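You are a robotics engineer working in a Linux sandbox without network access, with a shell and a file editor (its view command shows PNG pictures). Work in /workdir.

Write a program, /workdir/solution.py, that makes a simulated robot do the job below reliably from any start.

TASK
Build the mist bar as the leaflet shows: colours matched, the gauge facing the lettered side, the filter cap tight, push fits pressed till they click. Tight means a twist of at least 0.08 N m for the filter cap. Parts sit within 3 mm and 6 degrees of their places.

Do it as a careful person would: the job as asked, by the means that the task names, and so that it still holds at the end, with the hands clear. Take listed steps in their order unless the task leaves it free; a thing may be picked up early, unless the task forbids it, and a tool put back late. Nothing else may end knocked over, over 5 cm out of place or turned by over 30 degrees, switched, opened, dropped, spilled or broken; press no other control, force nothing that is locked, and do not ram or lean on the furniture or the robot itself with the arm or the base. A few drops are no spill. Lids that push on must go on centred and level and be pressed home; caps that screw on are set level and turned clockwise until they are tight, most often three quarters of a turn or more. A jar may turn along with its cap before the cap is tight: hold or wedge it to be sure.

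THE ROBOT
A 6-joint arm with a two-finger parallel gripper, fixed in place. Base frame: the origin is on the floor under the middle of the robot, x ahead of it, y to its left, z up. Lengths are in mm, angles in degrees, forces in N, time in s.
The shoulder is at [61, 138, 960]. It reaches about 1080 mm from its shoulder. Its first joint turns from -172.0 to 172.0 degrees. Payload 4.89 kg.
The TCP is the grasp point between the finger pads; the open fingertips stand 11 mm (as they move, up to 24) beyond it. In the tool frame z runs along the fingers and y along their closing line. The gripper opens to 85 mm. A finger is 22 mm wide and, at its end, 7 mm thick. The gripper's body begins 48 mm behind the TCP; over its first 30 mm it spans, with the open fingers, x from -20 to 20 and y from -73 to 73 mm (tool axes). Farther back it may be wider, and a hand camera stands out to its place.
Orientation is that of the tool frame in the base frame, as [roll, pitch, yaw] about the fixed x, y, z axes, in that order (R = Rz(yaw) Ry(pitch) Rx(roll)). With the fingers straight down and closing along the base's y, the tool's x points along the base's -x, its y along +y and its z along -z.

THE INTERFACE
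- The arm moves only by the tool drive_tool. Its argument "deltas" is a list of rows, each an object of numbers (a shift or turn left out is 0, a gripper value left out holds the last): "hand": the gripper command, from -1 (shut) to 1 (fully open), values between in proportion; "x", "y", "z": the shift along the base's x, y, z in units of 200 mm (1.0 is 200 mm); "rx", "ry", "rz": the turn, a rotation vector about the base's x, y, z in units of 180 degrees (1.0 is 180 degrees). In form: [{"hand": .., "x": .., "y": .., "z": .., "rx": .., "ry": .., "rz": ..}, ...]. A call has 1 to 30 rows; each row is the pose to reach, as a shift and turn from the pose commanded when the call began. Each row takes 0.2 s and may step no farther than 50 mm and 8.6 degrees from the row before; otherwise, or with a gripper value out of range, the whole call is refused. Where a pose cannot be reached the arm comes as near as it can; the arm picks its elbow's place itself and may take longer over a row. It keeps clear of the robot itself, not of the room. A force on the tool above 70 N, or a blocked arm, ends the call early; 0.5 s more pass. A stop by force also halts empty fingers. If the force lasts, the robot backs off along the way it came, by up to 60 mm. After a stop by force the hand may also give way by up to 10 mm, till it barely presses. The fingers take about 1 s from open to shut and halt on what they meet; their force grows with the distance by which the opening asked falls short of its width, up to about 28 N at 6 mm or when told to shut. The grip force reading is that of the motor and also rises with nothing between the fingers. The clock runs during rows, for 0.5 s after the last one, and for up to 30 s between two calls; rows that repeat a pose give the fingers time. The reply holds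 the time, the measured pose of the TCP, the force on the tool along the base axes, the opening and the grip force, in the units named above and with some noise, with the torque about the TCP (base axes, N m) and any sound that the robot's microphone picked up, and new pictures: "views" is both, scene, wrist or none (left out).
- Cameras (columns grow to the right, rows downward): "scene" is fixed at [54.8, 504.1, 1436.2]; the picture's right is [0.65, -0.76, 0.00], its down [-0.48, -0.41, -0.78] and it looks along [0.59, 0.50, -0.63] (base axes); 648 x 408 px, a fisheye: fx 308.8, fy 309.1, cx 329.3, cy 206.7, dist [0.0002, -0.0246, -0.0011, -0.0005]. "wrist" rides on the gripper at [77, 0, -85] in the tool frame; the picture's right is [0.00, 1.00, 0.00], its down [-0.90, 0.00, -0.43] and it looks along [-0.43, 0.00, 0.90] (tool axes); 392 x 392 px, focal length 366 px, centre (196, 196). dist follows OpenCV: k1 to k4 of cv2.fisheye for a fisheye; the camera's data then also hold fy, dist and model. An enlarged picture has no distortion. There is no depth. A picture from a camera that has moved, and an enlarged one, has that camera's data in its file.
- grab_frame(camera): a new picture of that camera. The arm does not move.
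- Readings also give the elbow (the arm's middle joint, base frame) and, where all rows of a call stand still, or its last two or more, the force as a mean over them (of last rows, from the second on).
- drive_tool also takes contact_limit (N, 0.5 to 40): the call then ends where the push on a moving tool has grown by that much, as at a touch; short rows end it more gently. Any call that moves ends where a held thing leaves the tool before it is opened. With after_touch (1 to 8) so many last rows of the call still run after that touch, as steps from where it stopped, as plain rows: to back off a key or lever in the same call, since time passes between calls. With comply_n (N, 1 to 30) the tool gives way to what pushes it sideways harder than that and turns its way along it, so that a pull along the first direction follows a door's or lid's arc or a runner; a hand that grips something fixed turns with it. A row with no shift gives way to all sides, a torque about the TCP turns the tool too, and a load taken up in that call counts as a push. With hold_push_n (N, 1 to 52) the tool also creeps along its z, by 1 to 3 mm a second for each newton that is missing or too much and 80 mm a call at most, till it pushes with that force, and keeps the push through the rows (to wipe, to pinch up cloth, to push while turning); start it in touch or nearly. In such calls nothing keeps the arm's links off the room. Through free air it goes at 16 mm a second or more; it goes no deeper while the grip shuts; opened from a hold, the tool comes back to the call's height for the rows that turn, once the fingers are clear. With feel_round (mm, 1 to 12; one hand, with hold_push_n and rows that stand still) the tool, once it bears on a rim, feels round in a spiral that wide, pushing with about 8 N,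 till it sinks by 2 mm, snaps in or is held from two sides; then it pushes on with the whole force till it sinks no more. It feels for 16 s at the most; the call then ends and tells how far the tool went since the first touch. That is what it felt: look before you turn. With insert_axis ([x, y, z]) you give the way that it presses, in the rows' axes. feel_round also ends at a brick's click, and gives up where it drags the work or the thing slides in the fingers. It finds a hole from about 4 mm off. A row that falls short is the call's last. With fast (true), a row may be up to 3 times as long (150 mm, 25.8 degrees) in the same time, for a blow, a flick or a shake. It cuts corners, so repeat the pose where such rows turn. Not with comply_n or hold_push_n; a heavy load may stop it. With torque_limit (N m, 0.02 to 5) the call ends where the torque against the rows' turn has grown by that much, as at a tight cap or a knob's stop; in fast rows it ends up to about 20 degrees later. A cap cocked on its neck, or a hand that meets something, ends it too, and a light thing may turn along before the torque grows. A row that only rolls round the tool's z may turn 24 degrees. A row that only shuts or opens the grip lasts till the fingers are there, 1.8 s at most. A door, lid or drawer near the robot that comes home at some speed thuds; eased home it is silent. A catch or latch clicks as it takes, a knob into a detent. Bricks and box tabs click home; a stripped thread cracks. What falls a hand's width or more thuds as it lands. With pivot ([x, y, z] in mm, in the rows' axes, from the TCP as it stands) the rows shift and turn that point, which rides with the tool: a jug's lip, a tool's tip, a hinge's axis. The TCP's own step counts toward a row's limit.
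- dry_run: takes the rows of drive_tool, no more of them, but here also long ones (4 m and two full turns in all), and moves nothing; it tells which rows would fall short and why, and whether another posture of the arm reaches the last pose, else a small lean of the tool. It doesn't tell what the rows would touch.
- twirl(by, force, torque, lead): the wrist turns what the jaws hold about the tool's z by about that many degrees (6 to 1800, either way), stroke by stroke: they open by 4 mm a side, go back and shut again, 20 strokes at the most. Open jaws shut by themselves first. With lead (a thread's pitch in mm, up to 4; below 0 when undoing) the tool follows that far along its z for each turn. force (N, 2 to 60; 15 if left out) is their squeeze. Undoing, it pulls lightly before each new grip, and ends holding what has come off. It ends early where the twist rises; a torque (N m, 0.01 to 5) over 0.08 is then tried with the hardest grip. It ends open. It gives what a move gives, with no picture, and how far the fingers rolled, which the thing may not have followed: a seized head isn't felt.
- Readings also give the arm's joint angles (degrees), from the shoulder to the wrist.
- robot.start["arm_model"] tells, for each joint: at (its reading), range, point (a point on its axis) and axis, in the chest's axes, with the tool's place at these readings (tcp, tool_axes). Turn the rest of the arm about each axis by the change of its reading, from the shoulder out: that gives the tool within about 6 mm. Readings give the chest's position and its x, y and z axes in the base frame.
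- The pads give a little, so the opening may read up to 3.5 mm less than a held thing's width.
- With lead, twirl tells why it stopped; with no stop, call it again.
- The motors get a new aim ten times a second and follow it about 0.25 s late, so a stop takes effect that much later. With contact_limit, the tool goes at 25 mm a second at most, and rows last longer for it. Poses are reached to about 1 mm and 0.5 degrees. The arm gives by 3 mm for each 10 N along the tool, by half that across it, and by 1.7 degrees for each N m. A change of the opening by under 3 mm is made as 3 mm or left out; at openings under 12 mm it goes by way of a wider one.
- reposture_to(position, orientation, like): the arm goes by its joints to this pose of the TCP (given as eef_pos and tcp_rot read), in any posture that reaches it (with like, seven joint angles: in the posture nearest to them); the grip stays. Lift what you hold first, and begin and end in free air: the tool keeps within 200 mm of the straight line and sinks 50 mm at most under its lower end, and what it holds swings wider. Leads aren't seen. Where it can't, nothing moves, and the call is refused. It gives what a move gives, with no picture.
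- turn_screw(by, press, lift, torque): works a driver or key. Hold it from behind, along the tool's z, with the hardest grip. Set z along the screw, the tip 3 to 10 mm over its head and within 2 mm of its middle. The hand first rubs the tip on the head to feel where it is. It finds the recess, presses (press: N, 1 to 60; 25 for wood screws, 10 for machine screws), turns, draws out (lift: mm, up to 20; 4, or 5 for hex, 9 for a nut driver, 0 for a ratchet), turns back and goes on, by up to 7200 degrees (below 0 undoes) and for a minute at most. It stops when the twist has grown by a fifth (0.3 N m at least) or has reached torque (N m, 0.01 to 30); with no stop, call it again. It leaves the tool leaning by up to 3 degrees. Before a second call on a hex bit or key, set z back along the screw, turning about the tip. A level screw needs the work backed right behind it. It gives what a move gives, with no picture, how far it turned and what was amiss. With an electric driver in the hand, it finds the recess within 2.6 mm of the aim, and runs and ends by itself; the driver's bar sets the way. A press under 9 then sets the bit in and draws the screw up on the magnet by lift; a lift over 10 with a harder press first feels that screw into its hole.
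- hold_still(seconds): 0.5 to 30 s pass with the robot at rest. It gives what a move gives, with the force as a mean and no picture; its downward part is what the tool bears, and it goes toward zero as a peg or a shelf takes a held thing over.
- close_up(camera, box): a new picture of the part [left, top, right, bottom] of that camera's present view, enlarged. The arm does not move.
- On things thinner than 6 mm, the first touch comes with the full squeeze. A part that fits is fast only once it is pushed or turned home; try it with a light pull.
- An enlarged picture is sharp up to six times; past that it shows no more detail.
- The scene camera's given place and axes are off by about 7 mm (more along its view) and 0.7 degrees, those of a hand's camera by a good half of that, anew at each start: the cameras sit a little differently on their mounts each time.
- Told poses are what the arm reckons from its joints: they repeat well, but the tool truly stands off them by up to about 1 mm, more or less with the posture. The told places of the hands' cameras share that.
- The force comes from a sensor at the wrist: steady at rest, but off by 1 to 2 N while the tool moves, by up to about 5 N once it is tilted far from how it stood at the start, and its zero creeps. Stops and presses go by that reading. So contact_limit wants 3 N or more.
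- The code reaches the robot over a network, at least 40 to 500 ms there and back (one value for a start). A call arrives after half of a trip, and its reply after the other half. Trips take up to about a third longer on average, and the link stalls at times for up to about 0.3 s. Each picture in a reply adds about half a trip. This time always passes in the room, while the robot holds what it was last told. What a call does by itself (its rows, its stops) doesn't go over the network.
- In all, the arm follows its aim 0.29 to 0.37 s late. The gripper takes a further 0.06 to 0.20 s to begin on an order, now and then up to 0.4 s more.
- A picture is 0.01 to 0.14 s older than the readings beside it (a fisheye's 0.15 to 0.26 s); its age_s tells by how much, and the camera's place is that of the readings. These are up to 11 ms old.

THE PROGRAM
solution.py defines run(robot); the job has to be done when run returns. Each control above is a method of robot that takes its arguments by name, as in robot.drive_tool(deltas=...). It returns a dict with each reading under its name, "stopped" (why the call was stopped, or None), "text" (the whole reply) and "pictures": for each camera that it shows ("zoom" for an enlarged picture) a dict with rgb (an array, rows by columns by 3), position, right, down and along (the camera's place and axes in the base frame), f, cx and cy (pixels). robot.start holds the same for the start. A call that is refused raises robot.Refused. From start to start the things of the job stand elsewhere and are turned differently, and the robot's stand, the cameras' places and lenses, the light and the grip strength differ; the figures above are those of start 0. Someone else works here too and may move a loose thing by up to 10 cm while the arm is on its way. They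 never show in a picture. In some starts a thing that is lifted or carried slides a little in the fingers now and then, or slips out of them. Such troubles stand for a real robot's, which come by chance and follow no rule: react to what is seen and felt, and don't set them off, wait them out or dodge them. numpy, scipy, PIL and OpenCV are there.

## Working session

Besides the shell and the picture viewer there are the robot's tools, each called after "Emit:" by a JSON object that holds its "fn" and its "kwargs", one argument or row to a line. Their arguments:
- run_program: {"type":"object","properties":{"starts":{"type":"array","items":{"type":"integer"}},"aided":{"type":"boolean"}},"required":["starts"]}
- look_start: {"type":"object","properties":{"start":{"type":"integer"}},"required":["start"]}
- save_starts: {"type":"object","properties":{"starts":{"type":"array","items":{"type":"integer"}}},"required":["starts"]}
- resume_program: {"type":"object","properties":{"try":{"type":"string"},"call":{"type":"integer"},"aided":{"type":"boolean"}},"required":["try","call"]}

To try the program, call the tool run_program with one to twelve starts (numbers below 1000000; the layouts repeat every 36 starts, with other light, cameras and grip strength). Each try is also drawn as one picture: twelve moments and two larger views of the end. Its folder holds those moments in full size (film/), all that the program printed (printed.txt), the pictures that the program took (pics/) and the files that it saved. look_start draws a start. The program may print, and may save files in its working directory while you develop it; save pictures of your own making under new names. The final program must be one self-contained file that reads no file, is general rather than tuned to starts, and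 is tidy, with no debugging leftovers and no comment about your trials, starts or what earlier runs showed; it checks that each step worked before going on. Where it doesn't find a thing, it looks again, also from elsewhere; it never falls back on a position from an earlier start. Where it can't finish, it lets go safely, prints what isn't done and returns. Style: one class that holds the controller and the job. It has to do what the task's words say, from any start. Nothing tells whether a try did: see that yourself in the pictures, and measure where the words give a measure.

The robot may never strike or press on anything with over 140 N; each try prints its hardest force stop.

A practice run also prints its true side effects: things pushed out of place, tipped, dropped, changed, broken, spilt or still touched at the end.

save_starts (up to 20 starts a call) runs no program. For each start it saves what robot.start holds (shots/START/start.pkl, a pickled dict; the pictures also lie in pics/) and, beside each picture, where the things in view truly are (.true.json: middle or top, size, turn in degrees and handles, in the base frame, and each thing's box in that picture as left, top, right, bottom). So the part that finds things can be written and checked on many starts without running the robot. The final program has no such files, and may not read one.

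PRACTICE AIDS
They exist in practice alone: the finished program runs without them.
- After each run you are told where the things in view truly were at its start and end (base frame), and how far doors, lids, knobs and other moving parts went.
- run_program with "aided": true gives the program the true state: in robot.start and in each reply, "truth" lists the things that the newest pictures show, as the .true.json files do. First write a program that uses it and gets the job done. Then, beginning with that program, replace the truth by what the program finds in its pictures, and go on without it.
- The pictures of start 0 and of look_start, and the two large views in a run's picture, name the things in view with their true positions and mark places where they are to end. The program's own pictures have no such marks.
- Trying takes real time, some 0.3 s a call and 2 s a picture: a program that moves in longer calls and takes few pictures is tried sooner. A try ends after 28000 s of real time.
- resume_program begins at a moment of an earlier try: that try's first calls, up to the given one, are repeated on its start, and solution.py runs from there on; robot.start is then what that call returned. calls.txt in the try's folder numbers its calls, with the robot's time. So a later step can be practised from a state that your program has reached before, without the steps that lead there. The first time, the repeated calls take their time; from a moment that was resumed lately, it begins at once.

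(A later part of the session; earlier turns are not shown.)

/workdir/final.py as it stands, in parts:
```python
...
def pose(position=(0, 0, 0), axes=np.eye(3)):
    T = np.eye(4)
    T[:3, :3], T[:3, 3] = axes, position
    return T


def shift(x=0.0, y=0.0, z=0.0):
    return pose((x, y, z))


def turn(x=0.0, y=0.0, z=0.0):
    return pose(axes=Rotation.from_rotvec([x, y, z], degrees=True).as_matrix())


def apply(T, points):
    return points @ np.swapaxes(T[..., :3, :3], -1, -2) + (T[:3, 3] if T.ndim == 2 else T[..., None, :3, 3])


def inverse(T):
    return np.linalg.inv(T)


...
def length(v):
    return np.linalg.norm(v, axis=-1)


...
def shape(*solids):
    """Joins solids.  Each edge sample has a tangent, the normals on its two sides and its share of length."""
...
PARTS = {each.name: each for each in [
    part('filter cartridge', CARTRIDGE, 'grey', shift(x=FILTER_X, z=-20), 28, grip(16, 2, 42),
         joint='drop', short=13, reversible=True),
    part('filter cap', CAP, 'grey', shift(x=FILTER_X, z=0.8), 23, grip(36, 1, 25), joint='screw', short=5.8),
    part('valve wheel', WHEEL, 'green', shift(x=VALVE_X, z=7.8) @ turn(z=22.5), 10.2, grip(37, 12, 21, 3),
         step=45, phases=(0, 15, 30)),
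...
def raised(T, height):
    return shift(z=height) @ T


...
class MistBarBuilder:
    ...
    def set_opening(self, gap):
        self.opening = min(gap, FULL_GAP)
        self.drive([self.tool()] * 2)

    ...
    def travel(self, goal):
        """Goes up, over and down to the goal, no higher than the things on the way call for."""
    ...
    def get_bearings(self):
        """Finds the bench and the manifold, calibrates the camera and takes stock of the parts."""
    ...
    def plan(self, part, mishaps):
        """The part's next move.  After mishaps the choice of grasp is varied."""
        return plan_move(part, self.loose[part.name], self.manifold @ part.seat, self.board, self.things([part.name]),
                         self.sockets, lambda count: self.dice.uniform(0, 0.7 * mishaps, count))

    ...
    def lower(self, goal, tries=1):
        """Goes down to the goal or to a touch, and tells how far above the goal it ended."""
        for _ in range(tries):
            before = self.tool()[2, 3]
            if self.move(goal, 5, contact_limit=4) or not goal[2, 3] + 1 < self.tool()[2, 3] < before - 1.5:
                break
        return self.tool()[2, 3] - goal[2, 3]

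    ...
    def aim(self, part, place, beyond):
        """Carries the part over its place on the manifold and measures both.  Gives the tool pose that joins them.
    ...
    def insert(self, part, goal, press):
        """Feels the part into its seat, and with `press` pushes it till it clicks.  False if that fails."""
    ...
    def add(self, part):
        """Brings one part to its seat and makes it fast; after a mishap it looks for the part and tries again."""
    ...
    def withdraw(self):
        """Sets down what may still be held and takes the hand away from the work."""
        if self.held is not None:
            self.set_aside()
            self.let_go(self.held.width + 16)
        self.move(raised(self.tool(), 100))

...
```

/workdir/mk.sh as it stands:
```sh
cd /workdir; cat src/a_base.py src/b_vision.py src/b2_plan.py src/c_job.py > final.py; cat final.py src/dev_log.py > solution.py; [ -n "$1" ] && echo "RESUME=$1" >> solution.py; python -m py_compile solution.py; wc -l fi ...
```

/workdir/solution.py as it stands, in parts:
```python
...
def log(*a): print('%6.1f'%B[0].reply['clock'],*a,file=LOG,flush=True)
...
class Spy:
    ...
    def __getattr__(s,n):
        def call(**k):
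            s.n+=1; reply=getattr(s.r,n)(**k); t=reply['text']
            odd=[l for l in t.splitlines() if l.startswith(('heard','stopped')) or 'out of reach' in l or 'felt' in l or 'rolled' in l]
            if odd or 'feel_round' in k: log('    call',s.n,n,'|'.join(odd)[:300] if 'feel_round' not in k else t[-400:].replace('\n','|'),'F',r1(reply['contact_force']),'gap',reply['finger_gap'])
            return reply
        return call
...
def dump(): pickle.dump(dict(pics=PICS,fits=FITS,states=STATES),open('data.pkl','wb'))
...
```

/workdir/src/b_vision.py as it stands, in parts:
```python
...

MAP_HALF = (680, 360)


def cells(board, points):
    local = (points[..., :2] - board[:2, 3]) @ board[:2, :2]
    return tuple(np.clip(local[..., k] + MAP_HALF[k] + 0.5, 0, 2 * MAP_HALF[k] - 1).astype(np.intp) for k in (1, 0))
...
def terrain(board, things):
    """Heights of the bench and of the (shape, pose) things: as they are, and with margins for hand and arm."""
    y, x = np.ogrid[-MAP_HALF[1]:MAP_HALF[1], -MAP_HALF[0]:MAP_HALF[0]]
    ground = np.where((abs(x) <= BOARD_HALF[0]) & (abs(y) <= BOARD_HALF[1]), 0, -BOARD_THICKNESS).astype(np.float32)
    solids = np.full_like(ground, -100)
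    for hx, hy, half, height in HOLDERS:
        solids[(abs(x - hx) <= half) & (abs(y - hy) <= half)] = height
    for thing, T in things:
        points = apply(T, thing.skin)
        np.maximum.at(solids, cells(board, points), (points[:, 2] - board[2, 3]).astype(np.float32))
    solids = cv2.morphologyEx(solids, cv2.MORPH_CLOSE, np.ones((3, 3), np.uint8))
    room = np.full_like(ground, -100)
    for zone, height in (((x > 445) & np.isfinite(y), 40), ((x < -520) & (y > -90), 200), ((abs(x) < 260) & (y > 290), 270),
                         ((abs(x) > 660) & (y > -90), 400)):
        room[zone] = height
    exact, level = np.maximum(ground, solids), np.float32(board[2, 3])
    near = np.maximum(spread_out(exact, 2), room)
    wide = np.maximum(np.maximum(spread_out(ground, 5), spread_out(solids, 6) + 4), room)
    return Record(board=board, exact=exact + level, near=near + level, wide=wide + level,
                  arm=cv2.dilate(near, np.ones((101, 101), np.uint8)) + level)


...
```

```bash
cd /workdir && python - <<'EOF'
def sub(path, old, new):
    s=open(path).read(); assert s.count(old)==1,(path,old,s.count(old)); open(path,'w').write(s.replace(old,new))
V='src/b_vision.py'
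s=open(V).read(); a=s.index("    for zone, height in (((x > 445)"); b=s.index("    exact, level =")
s=s[:a]+'''    for left, right, front, height in FURNITURE:
        room[(x > left) & (x < right) & (y > front)] = height
'''+s[b:]
s=s.replace('''MAP_HALF = (680, 360)
''','''MAP_HALF = (680, 360)
# What stands beside and behind the board, as (left, right, front, height): the next tables, their load, the leaflet.
FURNITURE = [(445, np.inf, -np.inf, 40), (-np.inf, -520, -90, 200), (-260, 260, 290, 270), (-np.inf, -660, -90, 400),
             (660, np.inf, -90, 400)]
''')
open(V,'w').write(s)
EOF
cat > src/dev_fault.py <<'EOF'

FAULTS={(592,446):('filter cartridge','drop',(-98,0)),(521,494):('filter cap','drop',(0,0)),(583,423):('valve wheel','drop',(50,0)),
 (644,439):('red riser','drop',(0,0)),(627,459):('gauge','drop',(45,0)),(705,495):('yellow riser','loose',0),(715,558):('valve wheel','loose',0),
 (509,546):('filter cap','half',0),(635,537):('blue riser','drop',(50,-34)),(672,396):('gauge','askew',0)}
def run(robot):
    b=B[0]=MistBarBuilder(Spy(robot))
    try:
        assert b.get_bearings()
        name,kind,arg=FAULTS[min(FAULTS,key=lambda k:length(np.array(k)-apply(b.manifold,np.array([-5.5,0,0]))[:2]))]; part=PARTS[name]; log('FAULT',name,kind,arg)
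        fi=b.fit_in; ti=b.tighten
        def fit_in(p,plan):
            if not plan.final: return fi(p,plan)
            b.fit_in=fi
            if kind=='drop':
                T=b.manifold@shift(arg[0]-p.seat[0,3],arg[1],0)@inverse(b.manifold)@plan.end.pose
                T=raised(T,b.manifold[2,3]+4-apply(T,p.shape.points)[:,2].min()); G=T@inverse(b.held.pose)
                b.travel(raised(G,30)); b.lower(G); b.set_opening(plan.grasp.width+16); b.reply=dict(b.reply,stopped='left the tool'); log('DROPPED'); return False
            if kind=='loose':
                G=b.aim(p,inverse(b.manifold)@plan.end.pose,0); b.insert(p,raised(G,3),False); b.set_opening(plan.grasp.width+16); b.reply=dict(b.reply,stopped='left the tool'); log('LOOSE'); return False
            if kind=='askew':
                plan.end.pose=plan.end.pose@turn(z=25); return fi(p,plan)
            return fi(p,plan)
        b.fit_in=fit_in
        if kind=='half':
            def tighten():
                b.tighten=ti; r=b.robot; tw=r.__getattr__('twirl'); n=[0]
                def twirl(**k):
                    n[0]+=1; return tw(**dict(k,by=500)) if n[0]==1 else b.reply
                r.twirl=twirl; out=ti(); del r.twirl; log('HALF',out); return out
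            b.tighten=tighten
        print(name,kind,b.add(part),'t%d'%b.reply['clock']); b.withdraw()
    except Exception: traceback.print_exc(); log(traceback.format_exc())
    log('end cpu 0'); dump()
EOF
sh mk.sh; awk 'length>120{print FILENAME":"FNR": "length}' final.py; cp final.py tmp/final_v5.py; cat src/dev_fault.py >> solution.py; python -m py_compile solution.py
```

```text
1487 final.py
```

Emit:
{"fn": "run_program", "kwargs": {
  "starts": [2016,2018,2022,2025,2027,2035,2037,2043,2049,2051]
}}

```text
start 2016: the program ran to its end; ended at 632 s after 208 calls; force stops 0; side effects: none; picture: runs/023_start2016/film.png
truly, at the start (base frame, mm): mist bar manifold middle [592.0, 446.0, 760.0], turned -43.0 degrees; filter cartridge middle [194.0, 571.0, 728.0], turned -41.0 degrees; riser pipe middle [790.0, 276.0, 739.0], turned -54.0 degrees; mist nozzle middle [593.0, 320.0, 741.0], turned -97.0 degrees; riser pipe middle [779.0, 235.0, 763.0], turned -43.0 degrees; riser pipe middle [822.0, 194.0, 769.0], turned -43.0 degrees; mist nozzle middle [656.0, 141.0, 730.0], turned 119.0 degrees; filter cap middle [261.0, 532.0, 742.0], turned 116.0 degrees; valve wheel middle [456.0, 342.0, 738.0], turned 133.0 degrees; pressure gauge middle [302.0, 601.0, 741.0], turned 122.0 degrees; mist bar board middle [603.0, 450.0, 732.0], turned -43.0 degrees
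truly, at the end (base frame, mm): mist bar manifold middle [592.0, 446.0, 760.0], turned -43.0 degrees; filter cartridge middle [526.0, 510.0, 792.0], turned -86.0 degrees; mist nozzle middle [593.0, 320.0, 741.0], turned -97.0 degrees; filter cap middle [261.0, 532.0, 742.0], turned 116.0 degrees; valve wheel middle [456.0, 342.0, 738.0], turned 133.0 degrees; pressure gauge middle [302.0, 601.0, 741.0], turned 122.0 degrees
filter cartridge drop False t629

start 2018: the program ran to its end; ended at 745 s after 220 calls; force stops 0; side effects: none; picture: runs/023_start2018/film.png
truly, at the start (base frame, mm): mist bar manifold middle [521.0, 494.0, 760.0], turned -45.0 degrees; filter cartridge middle [252.0, 516.0, 742.0], turned -33.0 degrees; riser pipe middle [698.0, 237.0, 739.0], turned 134.0 degrees; mist nozzle middle [808.0, 318.0, 741.0], turned 69.0 degrees; riser pipe middle [702.0, 278.0, 763.0], turned -45.0 degrees; mist nozzle middle [747.0, 190.0, 741.0], turned -58.0 degrees; riser pipe middle [745.0, 236.0, 769.0], turned -45.0 degrees; mist nozzle middle [613.0, 506.0, 741.0], turned 168.0 degrees; filter cap middle [296.0, 636.0, 747.0], turned 41.0 degrees; valve wheel middle [519.0, 615.0, 743.0], turned 174.0 degrees; pressure gauge middle [488.0, 423.0, 741.0], turned -2.0 degrees
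truly, at the end (base frame, mm): mist bar manifold middle [521.0, 494.0, 760.0], turned -45.0 degrees; filter cartridge middle [252.0, 516.0, 742.0], turned -33.0 degrees; riser pipe middle [698.0, 238.0, 739.0], turned 56.0 degrees; mist nozzle middle [806.0, 320.0, 741.0], turned 138.0 degrees; riser pipe middle [702.0, 278.0, 763.0], turned -45.0 degrees; mist nozzle middle [749.0, 191.0, 742.0], turned 27.0 degrees; riser pipe middle [745.0, 236.0, 769.0], turned -45.0 degrees; mist nozzle middle [613.0, 508.0, 742.0], turned 97.0 degrees; filter cap middle [525.0, 491.0, 785.0], turned 26.0 degrees; valve wheel middle [519.0, 615.0, 743.0], turned 174.0 degrees; pressure gauge middle [488.0, 423.0, 741.0], turned -2.0 degrees
filter cap drop False t742

start 2022: the program ran to its end; ended at 453 s after 157 calls; force stops 0; side effects: none; picture: runs/023_start2022/film.png
truly, at the start (base frame, mm): mist bar manifold middle [583.0, 423.0, 760.0], turned -45.0 degrees; filter cartridge middle [470.0, 587.0, 754.0], turned -158.0 degrees; riser pipe middle [806.0, 232.0, 739.0], turned -143.0 degrees; mist nozzle middle [636.0, 126.0, 729.0], turned -131.0 degrees; riser pipe middle [762.0, 206.0, 763.0], turned -45.0 degrees; mist nozzle middle [848.0, 292.0, 742.0], turned 115.0 degrees; riser pipe middle [805.0, 163.0, 769.0], turned -45.0 degrees; mist nozzle middle [785.0, 122.0, 742.0], turned 111.0 degrees; filter cap middle [596.0, 568.0, 747.0], turned 54.0 degrees; valve wheel middle [521.0, 352.0, 743.0], turned -82.0 degrees; pressure gauge middle [373.0, 428.0, 741.0], turned 110.0 degrees; mist bar board middle [594.0, 426.0, 732.0], turned -45.0 degrees
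truly, at the end (base frame, mm): mist bar manifold middle [583.0, 423.0, 760.0], turned -45.0 degrees; filter cartridge middle [470.0, 587.0, 754.0], turned -158.0 degrees; riser pipe middle [806.0, 232.0, 739.0], turned -143.0 degrees; mist nozzle middle [636.0, 126.0, 729.0], turned -131.0 degrees; riser pipe middle [762.0, 206.0, 763.0], turned -45.0 degrees; mist nozzle middle [848.0, 292.0, 742.0], turned 115.0 degrees; riser pipe middle [805.0, 163.0, 769.0], turned -45.0 degrees; mist nozzle middle [785.0, 122.0, 742.0], turned 111.0 degrees; filter cap middle [596.0, 568.0, 747.0], turned 54.0 degrees; valve wheel middle [534.0, 472.0, 789.0], turned -90.0 degrees; pressure gauge middle [373.0, 428.0, 741.0], turned 110.0 degrees; mist bar board middle [594.0, 426.0, 732.0], turned -45.0 degrees
valve wheel drop True t449

start 2025: the program ran to its end; ended at 631 s after 195 calls; force stops 0; side effects: none; picture: runs/023_start2025/film.png
truly, at the start (base frame, mm): mist bar manifold middle [644.0, 439.0, 760.0], turned 139.0 degrees; filter cartridge middle [739.0, 615.0, 754.0], turned -141.0 degrees; riser pipe middle [857.0, 267.0, 739.0], turned -104.0 degrees; mist nozzle middle [940.0, 280.0, 741.0], turned 41.0 degrees; riser pipe middle [851.0, 222.0, 763.0], turned -46.0 degrees; mist nozzle middle [645.0, 293.0, 741.0], turned 53.0 degrees; riser pipe middle [892.0, 179.0, 769.0], turned -46.0 degrees; mist nozzle middle [820.0, 300.0, 741.0], turned -137.0 degrees; filter cap middle [645.0, 611.0, 747.0], turned 158.0 degrees; valve wheel middle [531.0, 385.0, 743.0], turned 11.0 degrees; pressure gauge middle [571.0, 685.0, 741.0], turned 151.0 degrees; mist bar board middle [687.0, 446.0, 732.0], turned -46.0 degrees
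truly, at the end (base frame, mm): mist bar manifold middle [644.0, 439.0, 760.0], turned 139.0 degrees; filter cartridge middle [739.0, 615.0, 754.0], turned -141.0 degrees; riser pipe middle [640.0, 443.0, 795.0], turned -160.0 degrees; mist nozzle middle [938.0, 282.0, 741.0], turned 131.0 degrees; riser pipe middle [851.0, 222.0, 763.0], turned -46.0 degrees; mist nozzle middle [643.0, 295.0, 742.0], turned 143.0 degrees; riser pipe middle [892.0, 179.0, 769.0], turned -46.0 degrees; mist nozzle middle [821.0, 299.0, 742.0], turned -48.0 degrees; filter cap middle [645.0, 611.0, 747.0], turned 158.0 degrees; valve wheel middle [531.0, 385.0, 743.0], turned 11.0 degrees; pressure gauge middle [571.0, 685.0, 741.0], turned 151.0 degrees; plant guide card middle [1417.0, 44.0, 829.0], turned -143.0 degrees
truly, parts that move: clip jar lid turns from 0 (shut) to 220 (open) degrees: 220 at the start, 220 to 220 on the way, 220 at the end
red riser drop False t624

start 2027: the program ran to its end; ended at 895 s after 327 calls; force stops 0; side effects: none; picture: runs/023_start2027/film.png
truly, at the start (base frame, mm): mist bar manifold middle [628.0, 459.0, 760.0], turned -45.0 degrees; filter cartridge middle [349.0, 645.0, 754.0], turned 74.0 degrees; riser pipe middle [743.0, 275.0, 739.0], turned -44.0 degrees; mist nozzle middle [795.0, 453.0, 741.0], turned -97.0 degrees; riser pipe middle [808.0, 243.0, 763.0], turned -45.0 degrees; mist nozzle middle [459.0, 378.0, 729.0], turned -81.0 degrees; riser pipe middle [851.0, 200.0, 769.0], turned -45.0 degrees; mist nozzle middle [585.0, 263.0, 729.0], turned -139.0 degrees; filter cap middle [558.0, 692.0, 747.0], turned 11.0 degrees; valve wheel middle [723.0, 649.0, 731.0], turned 162.0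 degrees; pressure gauge middle [479.0, 506.0, 741.0], turned -9.0 degrees
truly, at the end (base frame, mm): mist bar manifold middle [628.0, 459.0, 760.0], turned -45.0 degrees; filter cartridge middle [349.0, 645.0, 754.0], turned 74.0 degrees; riser pipe middle [742.0, 273.0, 739.0], turned -129.0 degrees; mist nozzle middle [793.0, 453.0, 741.0], turned 175.0 degrees; riser pipe middle [808.0, 243.0, 763.0], turned -45.0 degrees; mist nozzle middle [459.0, 378.0, 729.0], turned -81.0 degrees; riser pipe middle [851.0, 200.0, 769.0], turned -45.0 degrees; mist nozzle middle [585.0, 263.0, 729.0], turned -139.0 degrees; filter cap middle [558.0, 692.0, 747.0], turned 11.0 degrees; valve wheel middle [723.0, 649.0, 731.0], turned 162.0 degrees; pressure gauge middle [720.0, 366.0, 788.0], turned -45.0 degrees; mist bar board middle [639.0, 462.0, 732.0], turned -45.0 degrees
gauge drop True t890

start 2035: the program ran to its end; ended at 420 s after 151 calls; force stops 0; side effects: none; picture: runs/023_start2035/film.png
truly, at the start (base frame, mm): mist bar manifold middle [705.0, 495.0, 760.0], turned -48.0 degrees; filter cartridge middle [462.0, 546.0, 754.0], turned -12.0 degrees; riser pipe middle [841.0, 293.0, 739.0], turned 24.0 degrees; mist nozzle middle [856.0, 122.0, 741.0], turned -26.0 degrees; riser pipe middle [874.0, 270.0, 763.0], turned -48.0 degrees; mist nozzle middle [683.0, 233.0, 729.0], turned 122.0 degrees; riser pipe middle [914.0, 226.0, 769.0], turned -48.0 degrees; mist nozzle middle [750.0, 335.0, 741.0], turned 74.0 degrees; filter cap middle [357.0, 542.0, 735.0], turned 57.0 degrees; valve wheel middle [768.0, 595.0, 743.0], turned -10.0 degrees; pressure gauge middle [573.0, 758.0, 741.0], turned 14.0 degrees
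truly, at the end (base frame, mm): mist bar manifold middle [705.0, 495.0, 760.0], turned -48.0 degrees; filter cartridge middle [462.0, 546.0, 754.0], turned -12.0 degrees; riser pipe middle [842.0, 292.0, 739.0], turned -63.0 degrees; mist nozzle middle [855.0, 120.0, 741.0], turned -112.0 degrees; riser pipe middle [725.0, 473.0, 788.0], turned -20.0 degrees; mist nozzle middle [683.0, 233.0, 729.0], turned 122.0 degrees; riser pipe middle [914.0, 226.0, 769.0], turned -48.0 degrees; mist nozzle middle [748.0, 336.0, 742.0], turned 164.0 degrees; filter cap middle [357.0, 542.0, 735.0], turned 57.0 degrees; valve wheel middle [768.0, 595.0, 743.0], turned -10.0 degrees; pressure gauge middle [573.0, 758.0, 741.0], turned 14.0 degrees; mist bar board middle [716.0, 498.0, 732.0], turned -48.0 degrees; mist bar leaflet middle [1012.0, 766.0, 853.0], turned -58.0 degrees
yellow riser loose True t418

start 2037: the program ran to its end; ended at 376 s after 142 calls; force stops 0; side effects: none; picture: runs/023_start2037/film.png
truly, at the start (base frame, mm): mist bar manifold middle [715.0, 559.0, 760.0], turned -47.0 degrees; filter cartridge middle [426.0, 784.0, 754.0], turned 16.0 degrees; riser pipe middle [859.0, 358.0, 739.0], turned 36.0 degrees; mist nozzle middle [951.0, 537.0, 741.0], turned 47.0 degrees; riser pipe middle [889.0, 337.0, 763.0], turned -47.0 degrees; mist nozzle middle [599.0, 438.0, 729.0], turned 174.0 degrees; riser pipe middle [930.0, 294.0, 769.0], turned -47.0 degrees; mist nozzle middle [805.0, 364.0, 741.0], turned 113.0 degrees; filter cap middle [483.0, 603.0, 747.0], turned -8.0 degrees; valve wheel middle [488.0, 744.0, 743.0], turned 110.0 degrees; pressure gauge middle [585.0, 697.0, 741.0], turned -110.0 degrees
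truly, at the end (base frame, mm): mist bar manifold middle [715.0, 559.0, 760.0], turned -47.0 degrees; filter cartridge middle [426.0, 784.0, 754.0], turned 16.0 degrees; riser pipe middle [859.0, 357.0, 739.0], turned -54.0 degrees; mist nozzle middle [950.0, 538.0, 741.0], turned 136.0 degrees; riser pipe middle [889.0, 337.0, 763.0], turned -47.0 degrees; mist nozzle middle [599.0, 438.0, 729.0], turned 174.0 degrees; mist nozzle middle [803.0, 363.0, 742.0], turned -160.0 degrees; filter cap middle [483.0, 603.0, 747.0], turned -8.0 degrees; valve wheel middle [667.0, 609.0, 789.0], turned 178.0 degrees; pressure gauge middle [585.0, 697.0, 741.0], turned -110.0 degrees; mist bar board middle [726.0, 561.0, 732.0], turned -47.0 degrees
truly, parts that move: saucers drawer slides from 0 (shut) to 270 (open) mm: 0 at the start, 0 to 0 on the way, 0 at the end
valve wheel loose True t374

start 2043: the program ran to its end; ended at 470 s after 136 calls; force stops 0; side effects: none; picture: runs/023_start2043/film.png
truly, at the start (base frame, mm): mist bar manifold middle [509.0, 546.0, 760.0], turned -37.0 degrees; filter cartridge middle [140.0, 726.0, 754.0], turned 96.0 degrees; riser pipe middle [736.0, 384.0, 739.0], turned -168.0 degrees; mist nozzle middle [752.0, 552.0, 741.0], turned -174.0 degrees; riser pipe middle [697.0, 351.0, 763.0], turned -43.0 degrees; mist nozzle middle [581.0, 614.0, 741.0], turned 26.0 degrees; riser pipe middle [741.0, 309.0, 769.0], turned -43.0 degrees; mist nozzle middle [484.0, 415.0, 741.0], turned 142.0 degrees; filter cap middle [375.0, 701.0, 747.0], turned 33.0 degrees; valve wheel middle [337.0, 536.0, 743.0], turned -91.0 degrees; pressure gauge middle [441.0, 474.0, 741.0], turned 12.0 degrees
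truly, at the end (base frame, mm): mist bar manifold middle [508.0, 546.0, 760.0], turned -37.0 degrees; filter cartridge middle [140.0, 726.0, 754.0], turned 96.0 degrees; riser pipe middle [736.0, 382.0, 739.0], turned -91.0 degrees; mist nozzle middle [752.0, 550.0, 741.0], turned -91.0 degrees; riser pipe middle [697.0, 351.0, 763.0], turned -43.0 degrees; mist nozzle middle [581.0, 616.0, 742.0], turned 115.0 degrees; riser pipe middle [741.0, 310.0, 769.0], turned -43.0 degrees; mist nozzle middle [486.0, 417.0, 742.0], turned 53.0 degrees; filter cap middle [413.0, 619.0, 786.0], turned 8.0 degrees; valve wheel middle [337.0, 536.0, 743.0], turned -91.0 degrees; pressure gauge middle [441.0, 474.0, 741.0], turned 12.0 degrees; mist bar board middle [522.0, 565.0, 732.0], turned -43.0 degrees
truly, parts that move: saucers drawer slides from 0 (shut) to 270 (open) mm: 0 at the start, 0 to 0 on the way, 0 at the end
filter cap half True t467

start 2049: the program ran to its end; ended at 430 s after 164 calls; force stops 0; side effects: none; picture: runs/023_start2049/film.png
truly, at the start (base frame, mm): mist bar manifold middle [635.0, 536.0, 760.0], turned -45.0 degrees; filter cartridge middle [407.0, 648.0, 754.0], turned 61.0 degrees; riser pipe middle [774.0, 363.0, 757.0], turned -45.0 degrees; mist nozzle middle [749.0, 532.0, 741.0], turned -93.0 degrees; riser pipe middle [816.0, 321.0, 763.0], turned -45.0 degrees; mist nozzle middle [731.0, 571.0, 741.0], turned -114.0 degrees; riser pipe middle [859.0, 279.0, 769.0], turned -45.0 degrees; mist nozzle middle [622.0, 388.0, 741.0], turned -143.0 degrees; filter cap middle [468.0, 467.0, 741.0], turned -115.0 degrees; valve wheel middle [839.0, 517.0, 743.0], turned 98.0 degrees; pressure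 gauge middle [476.0, 686.0, 741.0], turned -12.0 degrees
truly, at the end (base frame, mm): mist bar manifold middle [635.0, 536.0, 760.0], turned -45.0 degrees; filter cartridge middle [407.0, 648.0, 754.0], turned 61.0 degrees; riser pipe middle [774.0, 363.0, 757.0], turned -45.0 degrees; mist nozzle middle [748.0, 530.0, 741.0], turned -132.0 degrees; riser pipe middle [816.0, 321.0, 763.0], turned -45.0 degrees; mist nozzle middle [730.0, 570.0, 741.0], turned -157.0 degrees; riser pipe middle [692.0, 480.0, 794.0], turned -23.0 degrees; mist nozzle middle [622.0, 386.0, 742.0], turned -87.0 degrees; filter cap middle [468.0, 467.0, 741.0], turned -115.0 degrees; valve wheel middle [839.0, 517.0, 743.0], turned 98.0 degrees; pressure gauge middle [476.0, 686.0, 741.0], turned -12.0 degrees; mist bar board middle [646.0, 540.0, 732.0], turned -45.0 degrees
blue riser drop True t427

start 2051: the program ran to its end; ended at 494 s after 197 calls; force stops 0; side effects: none; picture: runs/023_start2051/film.png
truly, at the start (base frame, mm): mist bar manifold middle [672.0, 396.0, 760.0], turned -47.0 degrees; filter cartridge middle [533.0, 536.0, 754.0], turned 168.0 degrees; riser pipe middle [833.0, 230.0, 739.0], turned 72.0 degrees; mist nozzle middle [908.0, 302.0, 741.0], turned -121.0 degrees; riser pipe middle [844.0, 174.0, 763.0], turned -47.0 degrees; mist nozzle middle [685.0, 492.0, 741.0], turned 71.0 degrees; riser pipe middle [885.0, 130.0, 769.0], turned -47.0 degrees; mist nozzle middle [816.0, 272.0, 741.0], turned -173.0 degrees; filter cap middle [327.0, 561.0, 747.0], turned 76.0 degrees; valve wheel middle [925.0, 213.0, 743.0], turned 81.0 degrees; pressure gauge middle [461.0, 604.0, 741.0], turned -166.0 degrees
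truly, at the end (base frame, mm): mist bar manifold middle [672.0, 396.0, 760.0], turned -47.0 degrees; filter cartridge middle [533.0, 536.0, 754.0], turned 168.0 degrees; riser pipe middle [832.0, 231.0, 739.0], turned 159.0 degrees; mist nozzle middle [907.0, 303.0, 741.0], turned 149.0 degrees; riser pipe middle [844.0, 174.0, 763.0], turned -47.0 degrees; mist nozzle middle [686.0, 492.0, 742.0], turned -19.0 degrees; riser pipe middle [885.0, 130.0, 769.0], turned -47.0 degrees; mist nozzle middle [816.0, 270.0, 742.0], turned -87.0 degrees; filter cap middle [327.0, 561.0, 747.0], turned 76.0 degrees; valve wheel middle [925.0, 213.0, 743.0], turned 81.0 degrees; pressure gauge middle [761.0, 301.0, 788.0], turned -47.0 degrees; mist bar board middle [683.0, 399.0, 732.0], turned -47.0 degrees
truly, parts that move: saucers drawer slides from 0 (shut) to 270 (open) mm: 0 at the start, 0 to 0 on the way, 0 at the end
gauge askew True t490
```

```bash
cd /workdir && ls && wc -l final.py solution.py src/*.py && cat mk.sh
```

```text
__pycache__
cal0.py
dl.py
eng0.py
exp_common.py
final.py
fv.py
geo0.py
heldv.py
lg.sh
lib0.py
mk.sh
mont.py
ortho0.py
pics
runs
sheet.py
shots
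solution.py
src
st.py
start0
survey.py
t1.py
t10.py
t11.py
t12.py
t13.py
t14.py
t15.py
t16.py
t17.py
t18.py
t19.py
t2.py
t20.py
t21.py
t22.py
t23.py
t24.py
t25.py
t26.py
t27.py
t28.py
t29.py
t3.py
t4.py
t5.py
t6.py
t7.py
t8.py
t9.py
tmp
vw.py
  1487 final.py
  1594 solution.py
   323 src/a_base.py
   147 src/b2_plan.py
   449 src/b_vision.py
   568 src/c_job.py
    33 src/dev_data.py
    33 src/dev_fault.py
    74 src/dev_log.py
    24 src/dev_look.py
  4732 total
cd /workdir; cat src/a_base.py src/b_vision.py src/b2_plan.py src/c_job.py > final.py; cat final.py src/dev_log.py > solution.py; [ -n "$1" ] && echo "RESUME=$1" >> solution.py; python -m py_compile solution.py; wc -l final.py
```

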